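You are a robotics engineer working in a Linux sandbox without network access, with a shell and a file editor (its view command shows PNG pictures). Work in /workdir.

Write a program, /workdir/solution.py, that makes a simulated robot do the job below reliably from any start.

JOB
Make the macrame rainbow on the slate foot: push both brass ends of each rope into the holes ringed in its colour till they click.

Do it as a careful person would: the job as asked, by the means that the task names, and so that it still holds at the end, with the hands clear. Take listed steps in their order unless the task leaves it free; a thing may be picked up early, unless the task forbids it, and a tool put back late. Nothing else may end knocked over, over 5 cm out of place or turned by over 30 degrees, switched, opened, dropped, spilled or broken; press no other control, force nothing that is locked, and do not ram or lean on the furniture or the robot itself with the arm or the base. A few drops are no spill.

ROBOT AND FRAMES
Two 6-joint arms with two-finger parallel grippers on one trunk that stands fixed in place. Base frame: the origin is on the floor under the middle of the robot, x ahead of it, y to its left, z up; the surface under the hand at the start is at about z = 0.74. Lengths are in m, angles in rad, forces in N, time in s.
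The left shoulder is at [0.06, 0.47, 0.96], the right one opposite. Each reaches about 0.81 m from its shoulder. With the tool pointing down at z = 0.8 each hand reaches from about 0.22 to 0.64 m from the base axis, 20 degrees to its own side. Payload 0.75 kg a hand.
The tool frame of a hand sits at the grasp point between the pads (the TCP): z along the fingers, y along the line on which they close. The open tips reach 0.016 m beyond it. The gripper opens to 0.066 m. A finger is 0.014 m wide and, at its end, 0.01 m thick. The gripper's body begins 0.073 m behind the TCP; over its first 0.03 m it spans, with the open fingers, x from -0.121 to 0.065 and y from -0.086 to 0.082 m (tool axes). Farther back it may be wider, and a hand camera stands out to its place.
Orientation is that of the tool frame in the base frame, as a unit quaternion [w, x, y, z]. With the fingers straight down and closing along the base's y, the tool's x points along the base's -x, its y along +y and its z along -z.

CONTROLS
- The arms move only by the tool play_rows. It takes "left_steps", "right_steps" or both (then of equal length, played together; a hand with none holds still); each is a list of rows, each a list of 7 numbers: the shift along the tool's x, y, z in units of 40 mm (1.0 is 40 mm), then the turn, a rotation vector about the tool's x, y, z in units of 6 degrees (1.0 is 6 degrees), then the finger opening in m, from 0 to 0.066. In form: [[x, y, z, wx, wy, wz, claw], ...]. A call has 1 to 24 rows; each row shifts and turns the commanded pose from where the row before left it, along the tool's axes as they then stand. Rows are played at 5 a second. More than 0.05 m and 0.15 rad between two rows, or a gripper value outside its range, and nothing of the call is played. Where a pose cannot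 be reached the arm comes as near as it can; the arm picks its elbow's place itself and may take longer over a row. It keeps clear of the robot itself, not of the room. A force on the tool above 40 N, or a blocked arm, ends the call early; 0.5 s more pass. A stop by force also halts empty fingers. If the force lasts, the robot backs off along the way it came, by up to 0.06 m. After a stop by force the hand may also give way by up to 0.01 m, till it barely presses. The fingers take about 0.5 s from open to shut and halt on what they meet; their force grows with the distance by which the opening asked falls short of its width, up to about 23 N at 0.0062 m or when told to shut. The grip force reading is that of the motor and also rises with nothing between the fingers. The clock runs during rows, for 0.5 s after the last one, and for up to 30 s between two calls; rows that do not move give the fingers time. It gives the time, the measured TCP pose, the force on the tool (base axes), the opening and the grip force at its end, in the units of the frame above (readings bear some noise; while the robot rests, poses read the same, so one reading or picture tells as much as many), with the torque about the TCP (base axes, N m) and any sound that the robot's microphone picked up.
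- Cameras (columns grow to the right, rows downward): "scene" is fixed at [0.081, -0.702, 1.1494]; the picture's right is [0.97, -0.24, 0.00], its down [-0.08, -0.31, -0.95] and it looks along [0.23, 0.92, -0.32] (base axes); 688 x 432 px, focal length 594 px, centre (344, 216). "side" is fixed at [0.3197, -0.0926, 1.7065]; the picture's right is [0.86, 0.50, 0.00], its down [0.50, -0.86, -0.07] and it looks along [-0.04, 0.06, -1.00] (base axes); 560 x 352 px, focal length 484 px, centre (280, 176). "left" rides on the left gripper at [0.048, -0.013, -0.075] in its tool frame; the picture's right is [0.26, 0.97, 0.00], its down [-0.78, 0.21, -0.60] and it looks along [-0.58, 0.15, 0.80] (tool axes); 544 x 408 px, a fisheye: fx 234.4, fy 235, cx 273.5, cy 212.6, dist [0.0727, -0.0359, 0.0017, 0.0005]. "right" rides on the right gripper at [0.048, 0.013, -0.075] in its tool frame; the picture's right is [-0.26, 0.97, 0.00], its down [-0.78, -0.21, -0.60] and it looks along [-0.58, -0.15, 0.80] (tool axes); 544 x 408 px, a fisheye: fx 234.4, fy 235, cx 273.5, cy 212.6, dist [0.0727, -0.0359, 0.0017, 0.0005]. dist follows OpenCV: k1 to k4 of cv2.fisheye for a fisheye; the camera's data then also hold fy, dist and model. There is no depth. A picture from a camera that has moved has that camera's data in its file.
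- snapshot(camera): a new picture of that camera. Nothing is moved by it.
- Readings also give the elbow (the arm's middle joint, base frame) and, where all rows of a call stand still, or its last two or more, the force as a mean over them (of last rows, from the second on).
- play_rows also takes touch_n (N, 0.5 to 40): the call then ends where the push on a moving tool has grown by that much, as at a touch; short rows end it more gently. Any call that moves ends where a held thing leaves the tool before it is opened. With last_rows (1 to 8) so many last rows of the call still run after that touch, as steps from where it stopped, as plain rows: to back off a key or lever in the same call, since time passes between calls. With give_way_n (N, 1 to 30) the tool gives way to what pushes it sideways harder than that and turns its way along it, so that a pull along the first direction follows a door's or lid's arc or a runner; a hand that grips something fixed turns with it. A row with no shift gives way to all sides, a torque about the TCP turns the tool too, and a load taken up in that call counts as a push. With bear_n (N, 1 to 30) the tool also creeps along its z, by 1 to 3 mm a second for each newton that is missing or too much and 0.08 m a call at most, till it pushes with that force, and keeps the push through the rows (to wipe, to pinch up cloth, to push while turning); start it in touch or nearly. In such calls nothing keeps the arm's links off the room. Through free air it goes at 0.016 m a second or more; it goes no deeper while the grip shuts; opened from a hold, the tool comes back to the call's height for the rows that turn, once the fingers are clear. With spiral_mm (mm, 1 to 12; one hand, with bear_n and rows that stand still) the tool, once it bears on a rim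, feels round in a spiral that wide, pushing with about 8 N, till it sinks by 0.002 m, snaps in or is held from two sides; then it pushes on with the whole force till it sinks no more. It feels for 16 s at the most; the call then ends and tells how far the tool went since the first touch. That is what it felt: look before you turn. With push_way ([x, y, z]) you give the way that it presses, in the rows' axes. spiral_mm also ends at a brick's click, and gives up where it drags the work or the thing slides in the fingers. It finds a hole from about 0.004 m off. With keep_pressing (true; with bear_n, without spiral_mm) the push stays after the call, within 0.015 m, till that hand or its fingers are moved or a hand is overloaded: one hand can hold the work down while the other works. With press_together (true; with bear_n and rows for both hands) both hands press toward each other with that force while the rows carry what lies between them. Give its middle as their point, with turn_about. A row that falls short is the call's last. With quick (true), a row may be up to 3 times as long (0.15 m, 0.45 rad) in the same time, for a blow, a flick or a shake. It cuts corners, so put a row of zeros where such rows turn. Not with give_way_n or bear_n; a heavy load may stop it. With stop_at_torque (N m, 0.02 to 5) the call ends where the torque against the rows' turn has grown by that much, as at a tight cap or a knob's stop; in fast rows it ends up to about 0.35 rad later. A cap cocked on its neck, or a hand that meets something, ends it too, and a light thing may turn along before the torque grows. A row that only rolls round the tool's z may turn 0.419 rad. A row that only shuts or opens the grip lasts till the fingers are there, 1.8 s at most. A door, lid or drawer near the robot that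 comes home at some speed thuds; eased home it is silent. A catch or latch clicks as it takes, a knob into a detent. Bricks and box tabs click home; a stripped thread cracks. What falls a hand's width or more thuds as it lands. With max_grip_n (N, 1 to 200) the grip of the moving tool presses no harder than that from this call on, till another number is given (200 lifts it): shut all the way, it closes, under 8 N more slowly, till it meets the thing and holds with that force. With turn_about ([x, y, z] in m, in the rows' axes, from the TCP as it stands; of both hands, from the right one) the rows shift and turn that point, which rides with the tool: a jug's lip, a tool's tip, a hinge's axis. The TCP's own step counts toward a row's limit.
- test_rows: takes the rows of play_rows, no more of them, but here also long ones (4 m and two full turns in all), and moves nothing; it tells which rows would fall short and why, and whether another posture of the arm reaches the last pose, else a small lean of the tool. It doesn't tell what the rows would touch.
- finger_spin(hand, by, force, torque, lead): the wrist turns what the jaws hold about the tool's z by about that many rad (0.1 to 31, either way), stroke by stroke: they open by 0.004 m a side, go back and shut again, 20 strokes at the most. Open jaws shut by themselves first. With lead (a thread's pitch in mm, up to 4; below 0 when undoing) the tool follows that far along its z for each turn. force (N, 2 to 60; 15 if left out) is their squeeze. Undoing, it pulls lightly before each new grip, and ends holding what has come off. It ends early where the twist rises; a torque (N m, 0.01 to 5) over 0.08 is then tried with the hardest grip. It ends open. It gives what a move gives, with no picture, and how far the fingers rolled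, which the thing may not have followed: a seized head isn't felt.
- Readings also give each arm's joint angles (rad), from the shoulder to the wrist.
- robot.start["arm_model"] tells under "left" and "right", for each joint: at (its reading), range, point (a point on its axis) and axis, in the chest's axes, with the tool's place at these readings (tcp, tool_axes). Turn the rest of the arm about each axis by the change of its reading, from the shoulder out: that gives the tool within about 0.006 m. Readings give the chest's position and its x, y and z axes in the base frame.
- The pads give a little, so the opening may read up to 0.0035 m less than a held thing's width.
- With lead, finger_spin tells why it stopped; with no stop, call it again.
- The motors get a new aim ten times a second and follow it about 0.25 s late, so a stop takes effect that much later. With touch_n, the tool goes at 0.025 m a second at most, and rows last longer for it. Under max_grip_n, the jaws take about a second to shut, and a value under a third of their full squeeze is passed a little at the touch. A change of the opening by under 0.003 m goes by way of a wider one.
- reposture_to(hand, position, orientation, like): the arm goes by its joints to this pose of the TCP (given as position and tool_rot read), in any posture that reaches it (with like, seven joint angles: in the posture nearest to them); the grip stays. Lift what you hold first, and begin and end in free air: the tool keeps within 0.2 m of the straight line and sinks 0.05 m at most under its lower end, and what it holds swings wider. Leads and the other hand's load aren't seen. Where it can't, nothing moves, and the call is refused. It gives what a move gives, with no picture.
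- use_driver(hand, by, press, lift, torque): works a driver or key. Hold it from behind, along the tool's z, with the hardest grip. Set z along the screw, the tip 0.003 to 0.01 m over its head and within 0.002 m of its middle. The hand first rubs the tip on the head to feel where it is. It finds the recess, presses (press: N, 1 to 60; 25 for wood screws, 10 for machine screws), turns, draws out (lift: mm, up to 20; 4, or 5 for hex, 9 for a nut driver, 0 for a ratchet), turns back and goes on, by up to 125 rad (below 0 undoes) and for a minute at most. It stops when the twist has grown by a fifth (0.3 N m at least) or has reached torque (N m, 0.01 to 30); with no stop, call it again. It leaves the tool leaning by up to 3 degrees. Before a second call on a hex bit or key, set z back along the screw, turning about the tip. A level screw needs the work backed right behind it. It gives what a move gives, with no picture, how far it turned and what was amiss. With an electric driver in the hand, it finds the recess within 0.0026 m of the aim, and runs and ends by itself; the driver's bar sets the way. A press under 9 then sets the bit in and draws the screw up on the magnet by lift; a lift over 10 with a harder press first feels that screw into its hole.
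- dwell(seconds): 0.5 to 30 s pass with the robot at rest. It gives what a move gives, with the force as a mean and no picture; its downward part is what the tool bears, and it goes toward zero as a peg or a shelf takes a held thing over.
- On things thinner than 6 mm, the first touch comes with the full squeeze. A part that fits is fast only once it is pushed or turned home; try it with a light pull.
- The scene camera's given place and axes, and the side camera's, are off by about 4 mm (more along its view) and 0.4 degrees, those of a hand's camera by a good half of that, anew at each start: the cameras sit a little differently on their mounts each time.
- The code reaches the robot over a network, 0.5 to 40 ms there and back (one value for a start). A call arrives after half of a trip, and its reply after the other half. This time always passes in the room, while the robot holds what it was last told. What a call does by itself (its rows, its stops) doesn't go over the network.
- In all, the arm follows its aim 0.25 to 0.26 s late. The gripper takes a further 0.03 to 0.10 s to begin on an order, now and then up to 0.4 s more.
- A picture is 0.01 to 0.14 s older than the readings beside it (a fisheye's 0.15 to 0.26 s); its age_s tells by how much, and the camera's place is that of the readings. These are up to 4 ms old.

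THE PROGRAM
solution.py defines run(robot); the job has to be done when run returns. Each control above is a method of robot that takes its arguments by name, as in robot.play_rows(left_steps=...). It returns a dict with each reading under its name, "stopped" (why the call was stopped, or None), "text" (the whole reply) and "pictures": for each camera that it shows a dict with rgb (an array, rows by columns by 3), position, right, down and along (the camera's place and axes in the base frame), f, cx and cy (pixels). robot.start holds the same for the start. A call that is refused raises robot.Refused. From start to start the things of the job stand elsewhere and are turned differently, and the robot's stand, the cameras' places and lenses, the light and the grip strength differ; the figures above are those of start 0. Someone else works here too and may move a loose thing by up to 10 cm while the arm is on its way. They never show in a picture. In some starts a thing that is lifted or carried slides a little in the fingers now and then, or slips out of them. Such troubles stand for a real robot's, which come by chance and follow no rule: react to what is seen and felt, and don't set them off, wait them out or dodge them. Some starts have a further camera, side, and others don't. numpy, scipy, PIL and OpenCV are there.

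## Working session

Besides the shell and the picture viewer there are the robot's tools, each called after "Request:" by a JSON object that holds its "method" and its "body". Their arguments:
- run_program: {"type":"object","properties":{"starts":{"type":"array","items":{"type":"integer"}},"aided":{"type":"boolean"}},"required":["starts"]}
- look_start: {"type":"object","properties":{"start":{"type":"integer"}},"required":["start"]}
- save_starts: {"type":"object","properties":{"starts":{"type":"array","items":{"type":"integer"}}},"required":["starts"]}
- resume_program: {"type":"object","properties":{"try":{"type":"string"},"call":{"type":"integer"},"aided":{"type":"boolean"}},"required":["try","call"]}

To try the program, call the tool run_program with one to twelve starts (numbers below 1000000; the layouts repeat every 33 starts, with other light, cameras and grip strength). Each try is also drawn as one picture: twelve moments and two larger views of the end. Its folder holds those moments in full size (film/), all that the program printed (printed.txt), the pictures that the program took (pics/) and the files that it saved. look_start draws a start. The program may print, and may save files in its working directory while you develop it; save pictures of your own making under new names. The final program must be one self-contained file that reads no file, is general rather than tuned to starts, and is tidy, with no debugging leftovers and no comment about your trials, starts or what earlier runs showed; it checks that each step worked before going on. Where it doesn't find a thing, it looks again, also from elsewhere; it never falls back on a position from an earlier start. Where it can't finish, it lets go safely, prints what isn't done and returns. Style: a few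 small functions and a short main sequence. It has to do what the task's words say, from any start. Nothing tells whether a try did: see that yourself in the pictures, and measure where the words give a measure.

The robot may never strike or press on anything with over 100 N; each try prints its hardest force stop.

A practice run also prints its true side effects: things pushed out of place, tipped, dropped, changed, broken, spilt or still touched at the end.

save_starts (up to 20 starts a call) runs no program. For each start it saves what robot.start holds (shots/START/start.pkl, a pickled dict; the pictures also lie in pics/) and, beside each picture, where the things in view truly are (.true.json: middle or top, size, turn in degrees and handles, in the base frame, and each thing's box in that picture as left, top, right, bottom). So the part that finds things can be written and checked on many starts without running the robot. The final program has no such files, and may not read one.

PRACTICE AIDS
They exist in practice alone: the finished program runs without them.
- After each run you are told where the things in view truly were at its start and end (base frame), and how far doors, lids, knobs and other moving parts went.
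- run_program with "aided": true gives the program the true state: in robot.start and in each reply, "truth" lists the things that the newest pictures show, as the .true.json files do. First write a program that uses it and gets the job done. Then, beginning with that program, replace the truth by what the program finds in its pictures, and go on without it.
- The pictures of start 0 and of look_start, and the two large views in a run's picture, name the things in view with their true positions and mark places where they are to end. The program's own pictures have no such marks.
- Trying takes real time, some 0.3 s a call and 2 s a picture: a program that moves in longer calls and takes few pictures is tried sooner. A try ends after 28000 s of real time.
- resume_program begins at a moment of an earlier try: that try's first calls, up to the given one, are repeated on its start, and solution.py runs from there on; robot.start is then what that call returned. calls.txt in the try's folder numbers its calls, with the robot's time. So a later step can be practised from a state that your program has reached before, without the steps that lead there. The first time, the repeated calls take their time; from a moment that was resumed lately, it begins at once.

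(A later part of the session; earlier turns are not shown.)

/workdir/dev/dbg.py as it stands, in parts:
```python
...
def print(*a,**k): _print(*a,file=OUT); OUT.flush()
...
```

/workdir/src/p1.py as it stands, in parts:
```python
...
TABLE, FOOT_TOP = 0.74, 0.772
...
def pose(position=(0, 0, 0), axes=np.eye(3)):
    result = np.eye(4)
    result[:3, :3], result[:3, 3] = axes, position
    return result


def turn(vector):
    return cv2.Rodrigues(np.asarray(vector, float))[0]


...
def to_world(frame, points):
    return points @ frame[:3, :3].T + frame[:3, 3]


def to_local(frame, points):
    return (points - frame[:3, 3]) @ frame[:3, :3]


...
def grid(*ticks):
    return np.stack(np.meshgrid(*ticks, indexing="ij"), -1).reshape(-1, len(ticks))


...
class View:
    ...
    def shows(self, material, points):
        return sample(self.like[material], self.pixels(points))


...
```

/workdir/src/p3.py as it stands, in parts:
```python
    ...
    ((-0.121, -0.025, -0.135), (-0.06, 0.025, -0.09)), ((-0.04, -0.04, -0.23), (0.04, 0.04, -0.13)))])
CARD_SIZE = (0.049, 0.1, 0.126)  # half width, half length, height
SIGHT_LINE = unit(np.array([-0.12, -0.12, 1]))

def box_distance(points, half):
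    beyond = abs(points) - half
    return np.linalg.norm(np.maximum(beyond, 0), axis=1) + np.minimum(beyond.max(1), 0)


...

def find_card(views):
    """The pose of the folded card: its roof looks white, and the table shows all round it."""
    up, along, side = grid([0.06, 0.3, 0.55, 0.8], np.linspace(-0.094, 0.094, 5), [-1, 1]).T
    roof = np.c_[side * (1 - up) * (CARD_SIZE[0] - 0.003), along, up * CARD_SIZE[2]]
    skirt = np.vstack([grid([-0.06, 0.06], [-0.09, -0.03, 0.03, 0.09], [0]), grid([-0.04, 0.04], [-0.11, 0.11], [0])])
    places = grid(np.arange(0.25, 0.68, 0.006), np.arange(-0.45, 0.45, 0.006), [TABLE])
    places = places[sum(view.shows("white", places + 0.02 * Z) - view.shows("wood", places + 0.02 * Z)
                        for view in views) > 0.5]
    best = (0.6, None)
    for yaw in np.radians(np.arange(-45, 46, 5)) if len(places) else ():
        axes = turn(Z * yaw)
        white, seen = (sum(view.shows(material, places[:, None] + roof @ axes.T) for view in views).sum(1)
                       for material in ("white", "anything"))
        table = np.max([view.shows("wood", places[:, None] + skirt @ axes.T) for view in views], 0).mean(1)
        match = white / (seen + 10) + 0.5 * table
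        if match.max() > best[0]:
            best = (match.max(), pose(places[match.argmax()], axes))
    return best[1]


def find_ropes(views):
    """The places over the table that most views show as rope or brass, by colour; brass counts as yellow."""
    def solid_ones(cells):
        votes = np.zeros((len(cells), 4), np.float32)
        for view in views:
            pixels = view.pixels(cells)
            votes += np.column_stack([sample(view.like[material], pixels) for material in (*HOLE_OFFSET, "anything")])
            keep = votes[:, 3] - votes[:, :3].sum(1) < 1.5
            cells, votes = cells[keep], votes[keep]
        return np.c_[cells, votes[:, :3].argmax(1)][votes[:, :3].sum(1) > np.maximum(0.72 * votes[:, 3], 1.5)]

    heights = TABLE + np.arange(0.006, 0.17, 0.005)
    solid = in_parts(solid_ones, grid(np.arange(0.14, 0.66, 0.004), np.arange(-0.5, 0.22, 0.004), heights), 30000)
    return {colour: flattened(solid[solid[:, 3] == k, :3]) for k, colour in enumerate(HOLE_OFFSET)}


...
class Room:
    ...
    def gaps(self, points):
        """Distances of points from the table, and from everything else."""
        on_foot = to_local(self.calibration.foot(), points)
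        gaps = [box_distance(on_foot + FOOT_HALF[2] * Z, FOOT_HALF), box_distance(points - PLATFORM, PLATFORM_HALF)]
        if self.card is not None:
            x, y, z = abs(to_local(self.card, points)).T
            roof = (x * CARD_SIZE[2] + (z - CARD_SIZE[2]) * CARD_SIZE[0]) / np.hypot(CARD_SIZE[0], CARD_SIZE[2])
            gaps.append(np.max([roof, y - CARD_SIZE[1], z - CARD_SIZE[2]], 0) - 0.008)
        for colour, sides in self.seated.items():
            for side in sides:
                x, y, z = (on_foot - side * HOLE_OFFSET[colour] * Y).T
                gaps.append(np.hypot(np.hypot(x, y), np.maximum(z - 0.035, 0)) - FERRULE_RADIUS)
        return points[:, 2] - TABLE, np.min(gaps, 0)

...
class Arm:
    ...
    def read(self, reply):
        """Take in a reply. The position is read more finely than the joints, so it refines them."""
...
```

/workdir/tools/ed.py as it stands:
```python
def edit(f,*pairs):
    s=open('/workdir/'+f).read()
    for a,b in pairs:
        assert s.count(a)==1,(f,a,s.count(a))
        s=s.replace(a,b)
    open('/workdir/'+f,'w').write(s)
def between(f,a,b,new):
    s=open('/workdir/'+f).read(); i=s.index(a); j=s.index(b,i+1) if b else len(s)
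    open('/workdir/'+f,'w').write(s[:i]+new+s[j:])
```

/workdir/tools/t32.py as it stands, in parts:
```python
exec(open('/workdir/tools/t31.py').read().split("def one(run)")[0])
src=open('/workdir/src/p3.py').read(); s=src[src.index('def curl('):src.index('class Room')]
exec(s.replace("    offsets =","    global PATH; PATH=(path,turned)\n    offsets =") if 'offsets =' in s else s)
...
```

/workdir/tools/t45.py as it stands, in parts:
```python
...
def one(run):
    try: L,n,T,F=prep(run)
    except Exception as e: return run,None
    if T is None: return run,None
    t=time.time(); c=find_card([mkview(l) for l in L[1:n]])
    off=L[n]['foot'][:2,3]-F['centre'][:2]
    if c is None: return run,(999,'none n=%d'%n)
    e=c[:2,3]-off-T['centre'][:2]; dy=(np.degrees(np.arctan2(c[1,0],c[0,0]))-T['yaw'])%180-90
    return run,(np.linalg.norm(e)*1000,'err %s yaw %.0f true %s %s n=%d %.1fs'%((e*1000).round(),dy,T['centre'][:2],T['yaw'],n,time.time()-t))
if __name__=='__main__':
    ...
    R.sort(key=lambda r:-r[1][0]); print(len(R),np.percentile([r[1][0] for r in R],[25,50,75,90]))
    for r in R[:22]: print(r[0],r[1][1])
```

View /workdir/view/a.png

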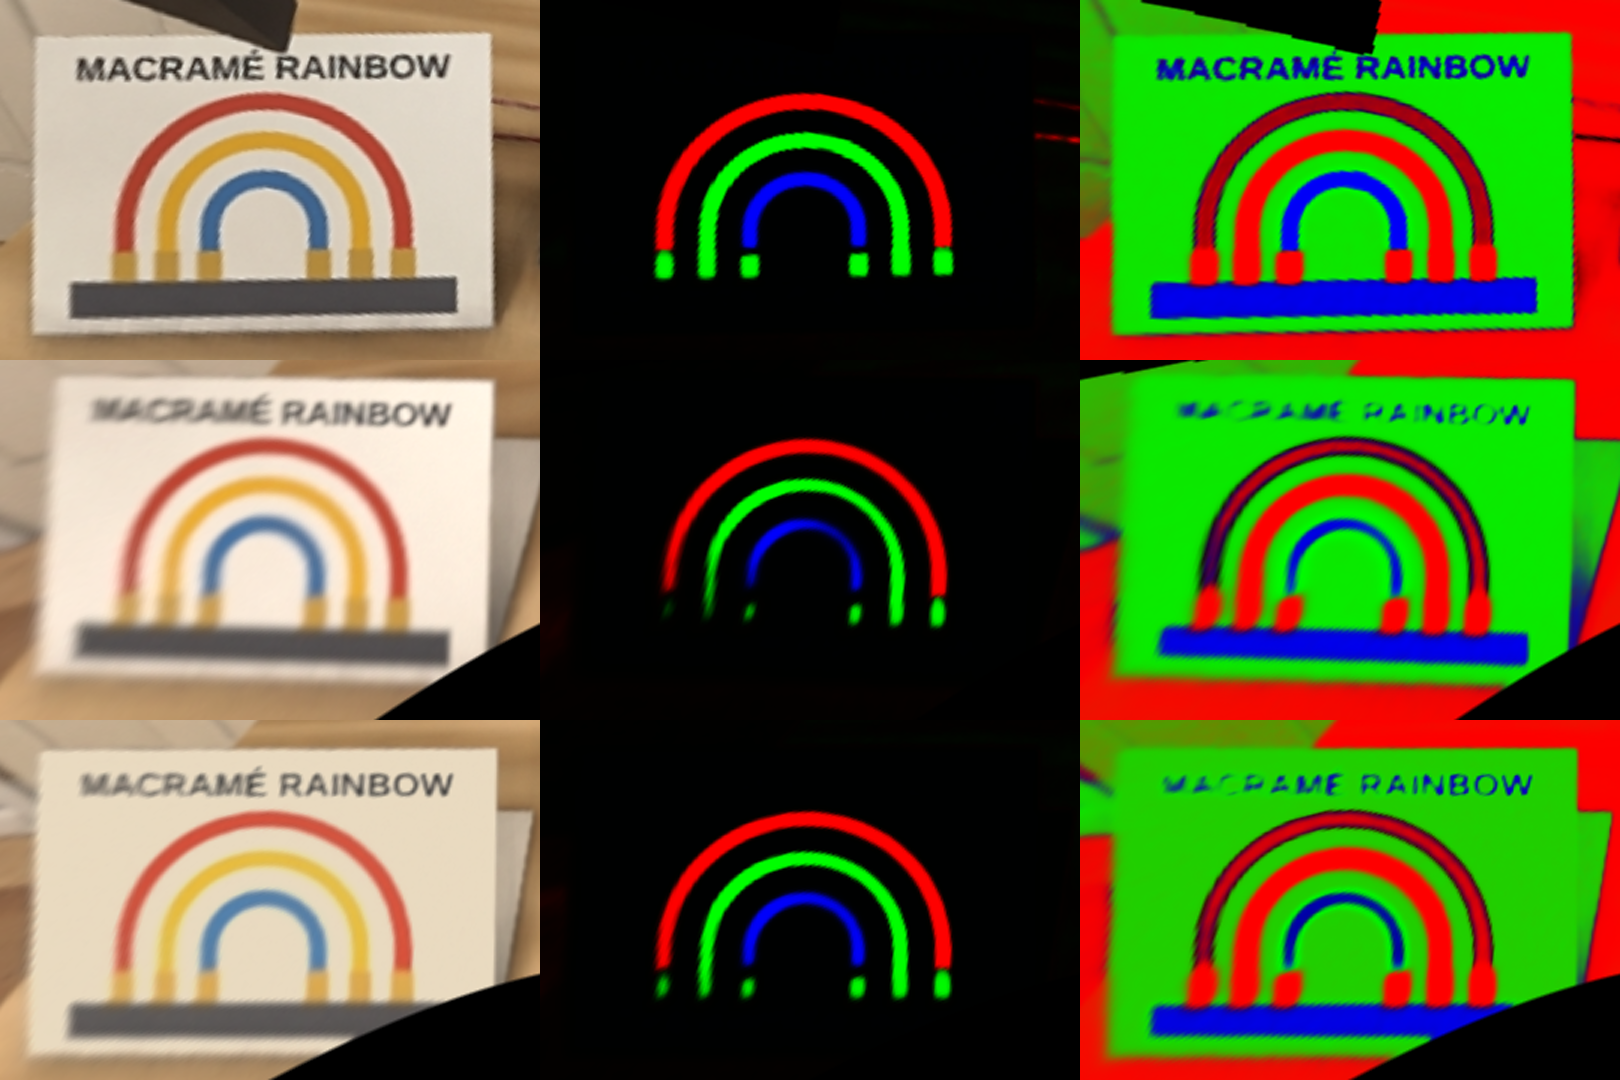

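```bash
cd /workdir; cat > /tmp/e.py <<'E'
exec(open('/workdir/tools/ed.py').read())
edit('src/p3.py',
("CARD_SIZE = (0.049, 0.1, 0.126)  # half width, half length, height\n",
'''# The card leans back on a stand. Its frame lies in the centre of the printed arches, with x level and backwards.
CARD_SLOPE, CARD_NORMAL = np.array([0.483, 0, 0.876]), np.array([-0.876, 0, 0.483])
CARD_BULK, CARD_HALF = np.array([0.0235, 0, 0.0205]), np.array([0.049, 0.1, 0.0635])
'''),
('''            x, y, z = abs(to_local(self.card, points)).T
            roof = (x * CARD_SIZE[2] + (z - CARD_SIZE[2]) * CARD_SIZE[0]) / np.hypot(CARD_SIZE[0], CARD_SIZE[2])
            gaps.append(np.max([roof, y - CARD_SIZE[1], z - CARD_SIZE[2]], 0) - 0.008)
''','''            on_card = to_local(self.card, points)
            gaps.append(np.maximum(box_distance(on_card - CARD_BULK, CARD_HALF), on_card @ CARD_NORMAL) - 0.008)
'''))
between('src/p3.py','def find_card(','def find_ropes(','''def find_card(views):
    """The pose of the card, found by its print of three arches over a dark bar; or None."""
    angles = np.linspace(0, np.pi, 9)[:, None]
    arch = np.cos(angles) * Y + np.sin(angles) * CARD_SLOPE
    marks = {"red": 0.0615 * arch, "yellow": 0.0427 * arch, "blue": 0.024 * arch, "white": 0.052 * arch,
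             "slate": 0.08 * np.cos(angles) * Y - 0.0335 * CARD_SLOPE}
    places = grid(np.arange(0.2, 0.68, 0.003), np.arange(-0.45, 0.45, 0.003), [TABLE + 0.043])
    places = places[sum(view.shows("white", places) * view.shows("slate", places + marks["slate"][4])
                        for view in views) > 0.3]
    best = (0.4, None)
    for yaw in np.radians(np.arange(-60, 61, 4)) if len(places) else ():
        axes = turn(Z * yaw)
        match = sum(np.mean([view.shows(material, places[:, None] + points @ axes.T).mean(1)
                             for material, points in marks.items()], 0) ** 2 for view in views)
        if match.max() > best[0]:
            best = (match.max(), pose(places[match.argmax()], axes))
    global BEST; BEST=best[0]
    return best[1]


''')
edit('tools/t45.py',("e=c[:2,3]-off","e=to_world(c,CARD_BULK)[:2]-off"),("n=%d %.1fs'%(","n=%d %.1fs'%("),("time.time()-t))","time.time()-t)+' %.2f'%BEST,BEST)"),
("    for r in R[:22]","    print('lowest',sorted([(round(r[1][2],2),r[0]) for r in R if len(r[1])>2])[:6])\n    for r in R[:12]"))
E
python /tmp/e.py; OMP_NUM_THREADS=1 python tools/t45.py $(ls runs | grep "^03[0-5]")
```

```text
71 [2.586 3.916 4.914 5.458]
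lowest [(np.float32(0.42), '031_start52'), (np.float32(0.45), '030_start19'), (np.float32(0.63), '030_start14'), (np.float32(0.66), '035_start69'), (np.float32(0.79), '035_start68'), (np.float32(0.8), '032_start6')]
034_start52 none n=4
035_start69 err [4. 7.] yaw 2 true [0.431, 0.202] -104.0 n=4 0.2s 0.66
032_start3 err [2. 7.] yaw 2 true [0.431, 0.202] -104.0 n=4 0.1s 0.84
035_start77 err [1. 6.] yaw -1 true [0.514, 0.127] -81.0 n=4 0.2s 2.22
032_start8 err [-5.  4.] yaw 1 true [0.488, 0.177] -107.0 n=4 0.3s 1.48
035_start73 err [-2.  5.] yaw 2 true [0.456, 0.158] -92.0 n=4 0.3s 1.53
033_start36 err [0. 6.] yaw 2 true [0.431, 0.202] -104.0 n=4 0.1s 0.84
030_start13 err [-3.  5.] yaw 0 true [0.464, 0.206] -94.0 n=4 0.2s 1.20
034_start13 err [-3.  4.] yaw 0 true [0.464, 0.206] -94.0 n=4 0.3s 1.14
033_start40 err [-2.  5.] yaw 2 true [0.456, 0.158] -92.0 n=4 0.2s 1.20
031_start0 err [-5.  2.] yaw 1 true [0.504, 0.179] -79.0 n=4 0.2s 2.00
032_start5 err [3. 4.] yaw -2 true [0.466, 0.168] -96.0 n=4 0.2s 1.21
```

```bash
cd /workdir && ls && wc -l src/*.py && cat mk.sh && cat src/p3.py
```

```text
__pycache__
dev
mk.sh
pics
rs.sh
runs
shots
solution.py
src
src_bak_024
src_bak_028
src_bak_029
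src_bak_030
src_bak_031
src_bak_032
src_bak_033
src_bak_035
start0
tools
view
  387 src/p1.py
  178 src/p2.py
  419 src/p3.py
  579 src/p4.py
 1563 total
#!/bin/bash
# usage: mk.sh True|False [extra python line]
cd /workdir; (cat src/p?.py; echo; echo "AIDED=$1"; cat dev/dbg.py; echo "$2") > solution.py; python -m py_compile solution.py && echo built


# ---------------------------------------------------------------- keeping clear

def box_points(low, high):
    return grid(*(np.linspace(a, b, int((b - a) / 0.016) + 2) for a, b in zip(low, high)))


# The gripper's rail, camera, bracket and wrist motor, in the tool frame.
HAND_BODY = np.vstack([box_points(*box) for box in (
    ((-0.038, -0.08, -0.108), (0.028, 0.08, -0.073)), ((0.042, 0.002, -0.1), (0.065, 0.024, -0.08)),
    ((-0.121, -0.025, -0.135), (-0.06, 0.025, -0.09)), ((-0.04, -0.04, -0.23), (0.04, 0.04, -0.13)))])
# The card leans back on a stand. Its frame lies in the centre of the printed arches, with x level and backwards.
CARD_SLOPE, CARD_NORMAL = np.array([0.483, 0, 0.876]), np.array([-0.876, 0, 0.483])
CARD_BULK, CARD_HALF = np.array([0.0235, 0, 0.0205]), np.array([0.049, 0.1, 0.0635])
SIGHT_LINE = unit(np.array([-0.12, -0.12, 1]))


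def box_distance(points, half):
    beyond = abs(points) - half
    return np.linalg.norm(np.maximum(beyond, 0), axis=1) + np.minimum(beyond.max(1), 0)


def hand_points(opening):
    return np.vstack([finger_points(opening, -1), finger_points(opening, 1), HAND_BODY])


def find_card(views):
    """The pose of the card, found by its print of three arches over a dark bar; or None."""
    angles = np.linspace(0, np.pi, 9)[:, None]
    arch = np.cos(angles) * Y + np.sin(angles) * CARD_SLOPE
    marks = {"red": 0.0615 * arch, "yellow": 0.0427 * arch, "blue": 0.024 * arch, "white": 0.052 * arch,
             "slate": 0.08 * np.cos(angles) * Y - 0.0335 * CARD_SLOPE}
    places = grid(np.arange(0.2, 0.68, 0.003), np.arange(-0.45, 0.45, 0.003), [TABLE + 0.043])
    places = places[sum(view.shows("white", places) * view.shows("slate", places + marks["slate"][4])
                        for view in views) > 0.3]
    best = (0.4, None)
    for yaw in np.radians(np.arange(-60, 61, 4)) if len(places) else ():
        axes = turn(Z * yaw)
        match = sum(np.mean([view.shows(material, places[:, None] + points @ axes.T).mean(1)
                             for material, points in marks.items()], 0) ** 2 for view in views)
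        if match.max() > best[0]:
            best = (match.max(), pose(places[match.argmax()], axes))
    global BEST; BEST=best[0]
    return best[1]


def find_ropes(views):
    """The places over the table that most views show as rope or brass, by colour; brass counts as yellow."""
    def solid_ones(cells):
        votes = np.zeros((len(cells), 4), np.float32)
        for view in views:
            pixels = view.pixels(cells)
            votes += np.column_stack([sample(view.like[material], pixels) for material in (*HOLE_OFFSET, "anything")])
            keep = votes[:, 3] - votes[:, :3].sum(1) < 1.5
            cells, votes = cells[keep], votes[keep]
        return np.c_[cells, votes[:, :3].argmax(1)][votes[:, :3].sum(1) > np.maximum(0.72 * votes[:, 3], 1.5)]

    heights = TABLE + np.arange(0.006, 0.17, 0.005)
    solid = in_parts(solid_ones, grid(np.arange(0.14, 0.66, 0.004), np.arange(-0.5, 0.22, 0.004), heights), 30000)
    return {colour: flattened(solid[solid[:, 3] == k, :3]) for k, colour in enumerate(HOLE_OFFSET)}


def flattened(cells):
    """Views from above make a lying rope look tall; drop the places just over it."""
    height = cells[:, 2] - TABLE
    lying = cKDTree(np.vstack([cells[height < 0.008, :2], np.zeros(2)]))
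    return cells[(height < 0.013) | (height > 0.06) | (lying.query(cells[:, :2])[0] > 0.013)]


def lies_across(views, colour, other, cells):
    """Whether another rope shows in the gaps of the rope that lies in these places."""
    xs, ys = (np.arange(low - 0.06, high + 0.06, 0.002) for low, high in zip(cells.min(0)[:2], cells.max(0)[:2]))
    plane = grid(xs, ys, [TABLE + 0.009]).reshape(len(xs), len(ys), 3)
    disc, areas = cv2.getStructuringElement(cv2.MORPH_ELLIPSE, (15, 15)), []
    for view in views:
        bridged = cv2.erode(cv2.morphologyEx(view.shows(colour, plane), cv2.MORPH_CLOSE, disc), np.ones((2, 2)))
        areas.append(np.sum((bridged > 0.5) & (view.shows(other, plane) > 0.5)))
    return np.median(areas) > 12


def follow_rope(plug, cells):
    """The likeliest of many paths along a lying rope from this plug on, in steps of a centimetre."""
    rope, turns = cKDTree(np.vstack([cells, [plug.centre] * 5])[:, :2]), np.linspace(-0.9, 0.9, 13)
    paths, ways, costs = plug.centre[None, None, :2], np.arctan2(-plug.axis[1:2], -plug.axis[:1]), np.zeros(1)
    for _ in np.arange(0.02, ROPE_LENGTH[plug.colour], 0.01):
        ways, paths = (ways[:, None] + turns).ravel(), np.repeat(paths, len(turns), 0)
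        places = paths[:, -1] + 0.01 * np.c_[np.cos(ways), np.sin(ways)]
        costs = (costs[:, None] + turns ** 2).ravel() + np.minimum(rope.query(places, 5)[0].mean(1) / 0.005, 2.5) ** 2
        order = np.argsort(costs)
        distinct = np.unique(np.c_[places / 0.004, ways / 0.25][order].round(), axis=0, return_index=True)[1]
        keep = order[np.sort(distinct)[:300]]
        paths, ways, costs = np.concatenate([paths, places[:, None]], 1)[keep], ways[keep], costs[keep]
    return paths[0]


def gaps_within(path):
    """The distances between each point of a path and those well behind it."""
    return np.linalg.norm(path[:, None] - path, axis=2) + np.tri(len(path), k=7)


def bends_left(plug, cells):
    """Whether a lying rope bends to the left from this plug on.

    Where its bend is hidden, the path runs back on itself; then the side on which the rest lies decides.
    """
    path = follow_rope(plug, cells)
    steps = np.diff(path, axis=0) @ (1, 1j)
    if np.mean(gaps_within(path).min(1) < 0.008) < 0.16:
        return np.angle(steps[1:] / steps[:-1]).sum() > 0
    gaps, nearest = cKDTree(path[:2 * len(path) // 5]).query(cells[:, :2])
    leftward = ((cells[:, :2] - path[nearest]) @ (1, 1j) / steps[nearest]).imag
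    return np.sign(leftward[(gaps > 0.012) & (gaps < 0.12)]).sum() > 0


def crosses_on_top(views, plug, cells):
    """Whether this plug's leg lies over the rope's other leg. At a crossing the shading runs along the upper one."""
    path = follow_rope(plug, cells)
    gaps = gaps_within(path)
    legs = list(np.unravel_index(gaps.argmin(), gaps.shape))
    ways = np.c_[unit(np.gradient(path, axis=0)[legs]), [0, 0]]
    if gaps.min() > 0.007 or abs(np.cross(*ways)[2]) < 0.4:
        return False
    patch = np.r_[path[legs].mean(0), TABLE + 0.02] + grid(*[np.linspace(-0.007, 0.007, 8)] * 2, [0])
    roughness = np.zeros(2)
    for view in views:
        brightness = channels(view.picture)[0]
        ahead, behind = (sample(brightness, view.pixels(patch + step * ways[:, None])) for step in (0.002, -0.002))
        roughness += abs(ahead - behind) @ view.shows(plug.colour, patch)
    return roughness[0] < 0.6 * roughness[1]


class Room:
    """What the hand has to keep clear of: table, platform, foot, card and the plugs already seated.

    `unsure` is the hole, if any, where a plug may have been left short of its click, and `regrips` counts the
    fresh holds taken there; `tried` holds the tool poses of the grasps tried since the last plug went home.
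    """

    def __init__(self, calibration):
        self.calibration, self.card, self.unsure, self.tried = calibration, None, None, []
        self.seated, self.regrips = {colour: set() for colour in HOLE_OFFSET}, collections.Counter()

    def hole(self, colour, side):
        return to_world(self.calibration.foot(), side * HOLE_OFFSET[colour] * Y)

    def gaps(self, points):
        """Distances of points from the table, and from everything else."""
        on_foot = to_local(self.calibration.foot(), points)
        gaps = [box_distance(on_foot + FOOT_HALF[2] * Z, FOOT_HALF), box_distance(points - PLATFORM, PLATFORM_HALF)]
        if self.card is not None:
            on_card = to_local(self.card, points)
            gaps.append(np.maximum(box_distance(on_card - CARD_BULK, CARD_HALF), on_card @ CARD_NORMAL) - 0.008)
        for colour, sides in self.seated.items():
            for side in sides:
                x, y, z = (on_foot - side * HOLE_OFFSET[colour] * Y).T
                gaps.append(np.hypot(np.hypot(x, y), np.maximum(z - 0.035, 0)) - FERRULE_RADIUS)
        return points[:, 2] - TABLE, np.min(gaps, 0)

    def on_open_table(self, cells, height):
        return cells[(cells[:, 2] < TABLE + height) & (self.gaps(cells)[1] > 0.005)]

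    def lying_part(self, cells):
        """The largest connected part of a rope's places that lies on the open table, if there is one."""
        cells = self.on_open_table(cells, 0.024)
        if len(cells) < 20:
            return cells[:0]
        tree = cKDTree(cells)
        labels = connected_components(tree.sparse_distance_matrix(tree, 0.009, output_type="coo_matrix"))[1]
        return cells[labels == np.bincount(labels).argmax()]

    def clearance(self, tools, opening):
        points = hand_points(opening)
        return min(np.min(self.gaps(to_world(tool, points))) for tool in tools)

    def from_arches(self, points, ends=1):
        """How far points stay out of the space that the arches take up, once so many ends are seated."""
        if sum(map(len, self.seated.values())) + bool(self.unsure) < ends:
            return 1
        return box_distance(to_local(self.calibration.foot(), points), np.array([0.02, 0.1, 0.14])).min()

    def leeway(self, tool, opening, give=0):
        points = to_world(tool, hand_points(opening))
        return min(np.min(self.gaps(points)), self.from_arches(points) + give)

    def repetition(self, tool):
        """How much a grasp resembles those already tried, about 1 for each that is the same."""
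        return sum(np.exp(-np.sum((twist_between(tool, tried) / np.repeat([0.015, 0.5], 3)) ** 2))
                   for tried in self.tried)


# ---------------------------------------------------------------- the arm

class Trouble(Exception):
    """A step did not work; the hand lets go and the plug is tried afresh."""


def quaternion(tool):
    return np.roll(Rotation.from_matrix(tool[:3, :3]).as_quat(), 1).tolist()


def shifted(tool, shift):
    return pose(tool[:3, 3] + shift, tool[:3, :3])


def rows_between(start, end, opening, step=0.02):
    """Rows for play_rows that lead straight from one commanded pose to another."""
    shift, rotation = np.split(twist_between(start, end), 2)
    count = int(max(np.linalg.norm(shift) / step, np.linalg.norm(rotation) / 0.1)) + 1
    return [[*(shift @ turn(rotation * k / count) / count / 0.04), *(np.degrees(rotation) / count / 6), opening]
            for k in range(count)]


def strides(start, end, longest):
    return np.linspace(start, end, int(np.abs(end - start).max() / longest) + 2)[1:]


def joint_stops(start, end, longest=1.2):
    """Strides between two postures. None ends with the wrist straight, where the posture would be ambiguous."""
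    stops = strides(start, end, longest)
    stops[:, 4] = np.copysign(np.maximum(abs(stops[:, 4]), 0.12), stops[:, 4])
    return stops


def park_left_hand(robot):
    w, *xyz = robot.start["left_tool_rot"]
    start = pose(robot.start["left_position"], Rotation.from_quat([*xyz, w]).as_matrix())
    rows = rows_between(start, pose((0.3, 0.45, 1.1), start[:3, :3]), WIDE_OPEN, 0.035)
    robot.play_rows(left_steps=np.array(rows).tolist())


class Arm:
    """The right arm. Poses are true ones; commands and readings pass through the calibration.

    Each joint trails its command by its sag, and by its friction in the way it last moved.
    """
    FRICTION = np.array([4, 11, 7.5, 3, 3, 4.5]) / 1000
    NEAR_ENOUGH = np.array([0.7, 0.8, 1, 2, 2, 4]) / 1000

    def __init__(self, robot):
        self.robot, self.opening, self.clicked = robot, WIDE_OPEN, False
        self.read(robot.start)
        picture = robot.start["pictures"]["right"]
        axes = Rotation.from_matrix(np.column_stack([picture[way] for way in ("right", "down", "along")]))
        self.calibration = Calibration(np.linalg.solve(forward(self.q), pose(picture["position"], axes.as_matrix())))
        self.room, self.gains = Room(self.calibration), colour_gains(picture, self.calibration.mount)
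        self.command, self.sag, self.strain, self.friction = self.q, np.zeros(6), np.zeros(6), self.FRICTION

    def read(self, reply):
        """Take in a reply. The position is read more finely than the joints, so it refines them."""
        q = np.delete(reply["right_joint angles"], 2)
        jacobian = slopes(lambda at: forward(at)[:3, 3], q)
        self.q = q + np.linalg.pinv(jacobian) @ (reply["right_position"] - forward(q)[:3, 3])
        self.width = reply["right_opening"]
        self.clicked |= "snap" in str(reply.get("heard"))
        return reply

    @property
    def tool(self):
        return self.calibration.hand(self.q)

    @property
    def wrist(self):
        return 1 if self.q[4] > 0 else -1

    def joints(self, tool):
        q = self.calibration.joints_for(tool, self.wrist)
        if q is None:
            raise Trouble("out of reach")
        return q

    def look(self):
        picture = self.robot.snapshot(camera="right")["pictures"]["right"]
        picture = {**picture, "rgb": cv2.transform(np.ascontiguousarray(picture["rgb"]), np.diag(self.gains))}
        self.calibration.moved_to(self.q)
        view = View(picture, self.tool, self.calibration.seat(), max(self.width, 0))
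        if self.width > WIDE_OPEN - 0.001 and not self.calibration.seat_known():
            self.calibration.sight_fingers(view)
        self.calibration.track_foot(view)
        return view

    def aim(self, q):
        self.strain = np.clip(self.strain + (q - self.command) / self.friction, -1, 1)
        self.command = q

    def play(self, stops=(), still=2, step=0.02, **options):
        """Lead the command straight through these joint angles, then rest."""
        rows = []
        for q in stops:
            rows += rows_between(forward(self.command), forward(q), self.opening, step)
            self.aim(q)
        rows += [[0, 0, 0, 0, 0, 0, self.opening]] * still
        for first in range(0, len(rows), 24):
            reply = self.robot.play_rows(right_steps=np.array(rows[first:first + 24], float).tolist(), **options)
            if self.read(reply)["stopped"] or "out of reach" in reply["text"]:
                self.relax()
                raise Trouble("the arm fell short: " + (reply["stopped"] or "out of reach"))

    def set_joints(self, q):
        tool = forward(q)
        reply = self.robot.reposture_to(hand="right", position=tool[:3, 3].tolist(), orientation=quaternion(tool),
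                                        like=np.insert(q, 2, 0).tolist())
        self.aim(q)
        return self.read(reply)

    def relax(self):
        """Put the command where the arm is, which takes all load off the hand."""
        self.set_joints(self.q + self.sag)
        self.strain = np.zeros(6)

    def follow(self, path):
        """Pass through these joint angles in free air; by rows where a move by the joints is refused."""
        for goal in path:
            goal = goal + self.sag + np.sign(goal - self.q) * self.friction
            for q in joint_stops(self.command, goal):
                try:
                    stopped = self.set_joints(q)["stopped"]
                except self.robot.Refused:
                    stopped = self.play(strides(self.command, q, 0.07), step=0.04)
                if stopped or np.abs(self.q - q).max() > 0.3:
                    self.relax()
                    raise Trouble("the arm fell short: " + (stopped or "it took another posture"))
        self.play(still=1)
        self.sag = self.command - self.q - self.strain * self.friction

    def grip(self, opening):
        self.opening = opening
        self.play(still=3)

    def glide(self, tool, step=0.02):
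        """Move straight to a pose. Joints that turn back are first led across their friction."""
        miss = self.joints(tool) - self.q
        moving = abs(miss) > self.NEAR_ENOUGH
        taut = self.command + moving * (np.sign(miss) - self.strain) * self.friction
        self.play([taut, taut + moving * miss], step=step)

    def settle(self, tool, tolerance=0.0006):
        """Close in on a pose in free air, learning the friction from the joints that turn back."""
        for attempt in range(7):
            before = self.strain
            self.glide(tool, 0.008)
            if attempt:
                short = (self.joints(tool) - self.q) * (self.strain - before) / 2
                self.friction = np.clip(self.friction + 0.3 * short, 0.5 * self.FRICTION, 1.7 * self.FRICTION)
            if np.linalg.norm(self.tool[:3, 3] - tool[:3, 3]) < tolerance:
                return

    def route(self, tool, wrist, least_height=0):
        """The postures on the way to a pose: direct if the way is clear, else up, over and down; or None."""
        goal = self.calibration.joints_for(tool, wrist) if wrist else None
        if goal is None:
            return None
        for room, give in ((0.027, 0), (0.012, 0), (0.012, 0.02)):
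            for inward, height in grid([0, 0.06, 0.12], np.maximum([0, 0.95, 1.0, 1.06], least_height)):
                up, over = self.raised(self.q, height, inward), self.raised(goal, height, max(inward - 0.06, 0))
                stops = [self.q, up, over, goal]
                if all(q is not None for q in stops) and self.path_is_clear(stops, room, give):
                    return [q for q, after in zip(stops[1:], stops[2:])
                            if min(np.abs(q - after).max(), np.abs(q - self.q).max()) > 0.02] + [goal]
        return None

    def swing(self, tool, wrist, least_height=0):
        route = self.route(tool, wrist, least_height)
        if route is None:
            raise Trouble("no clear way for the hand")
        self.follow(route)

    def raised(self, q, height, inward=0):
        """This posture lifted to a height, drawn towards the shoulder and tilted as far as reach needs; or None."""
        tool = self.calibration.hand(q)
        lift, way = max(height - tool[2, 3], 0) * Z, unit((SHOULDER - tool[:3, 3]) * (1, 1, 0))
        for distance in np.arange(inward, 0.2, 0.02):
            goal = shifted(tool, lift + distance * way)
            lifted = self.calibration.joints_for(goal, np.sign(q[4]))
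            if lifted is None or not within_limits(lifted) or np.abs(lifted - q).max() > 1.5:
                lifted = self.calibration.bring(q, np.zeros(3), goal[:3, 3])
            if lifted is not None:
                return lifted
        return None

    def rise(self, height):
        q = self.raised(self.q, height)
        if q is None:
            raise Trouble("out of reach")
        self.follow([q])

    def path_is_clear(self, stops, room, give):
        for first, second in zip(stops, stops[1:]):
            way = [first, *joint_stops(first, second)]
            way = np.vstack([first, *(strides(*pair, 0.06) for pair in zip(way, way[1:]))])
            gaps = np.array([self.room.leeway(self.calibration.hand(q), self.width, give) for q in way])
            if gaps.min() < min(gaps[0], gaps[-1], room) - 0.002:
                return False
        return True

    def choose_wrist(self, tools, wrists=(1, -1)):
        """The wrist's bend that reaches all these poses well, preferably the present one; or None."""
        options = []
        for wrist in wrists:
            path = [self.calibration.joints_for(tool, wrist) for tool in tools]
            reached = all(q is not None and abs(q[4]) > 0.25 and within_limits(q) for q in path)
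            if reached and np.ptp(path, axis=0).max() < 1.2:
                options.append((np.abs(path[0] - self.q).max() + 1.5 * (wrist != self.wrist) - 0.5 * wrist, wrist))
        return min(options)[1] if options else None

    def view_of(self, target, heading, tilt, distance):
        """Look at a place, leaning towards the shoulder as far as reach needs; None if the hand cannot get there."""
        for lean, back in grid(np.arange(0, 0.8, 0.1), [0, 0.05]):
            axes = turn(lean * unit(np.cross(target - SHOULDER, Z))) @ leaning(np.radians(heading), np.radians(tilt))
            tool = pose(target - axes @ (self.calibration.mount[:3, 3] + (distance + back) * SIGHT_LINE), axes)
            wrist = self.choose_wrist([tool])
            if self.room.leeway(tool, self.opening) > 0.03 and (route := self.route(tool, wrist)):
                self.follow(route)
                return self.look()
        return None

    def views_of(self, target, sights):
        views = [self.view_of(np.asarray(target), *sight) for sight in sights]
        return [view for view in views if view]
```

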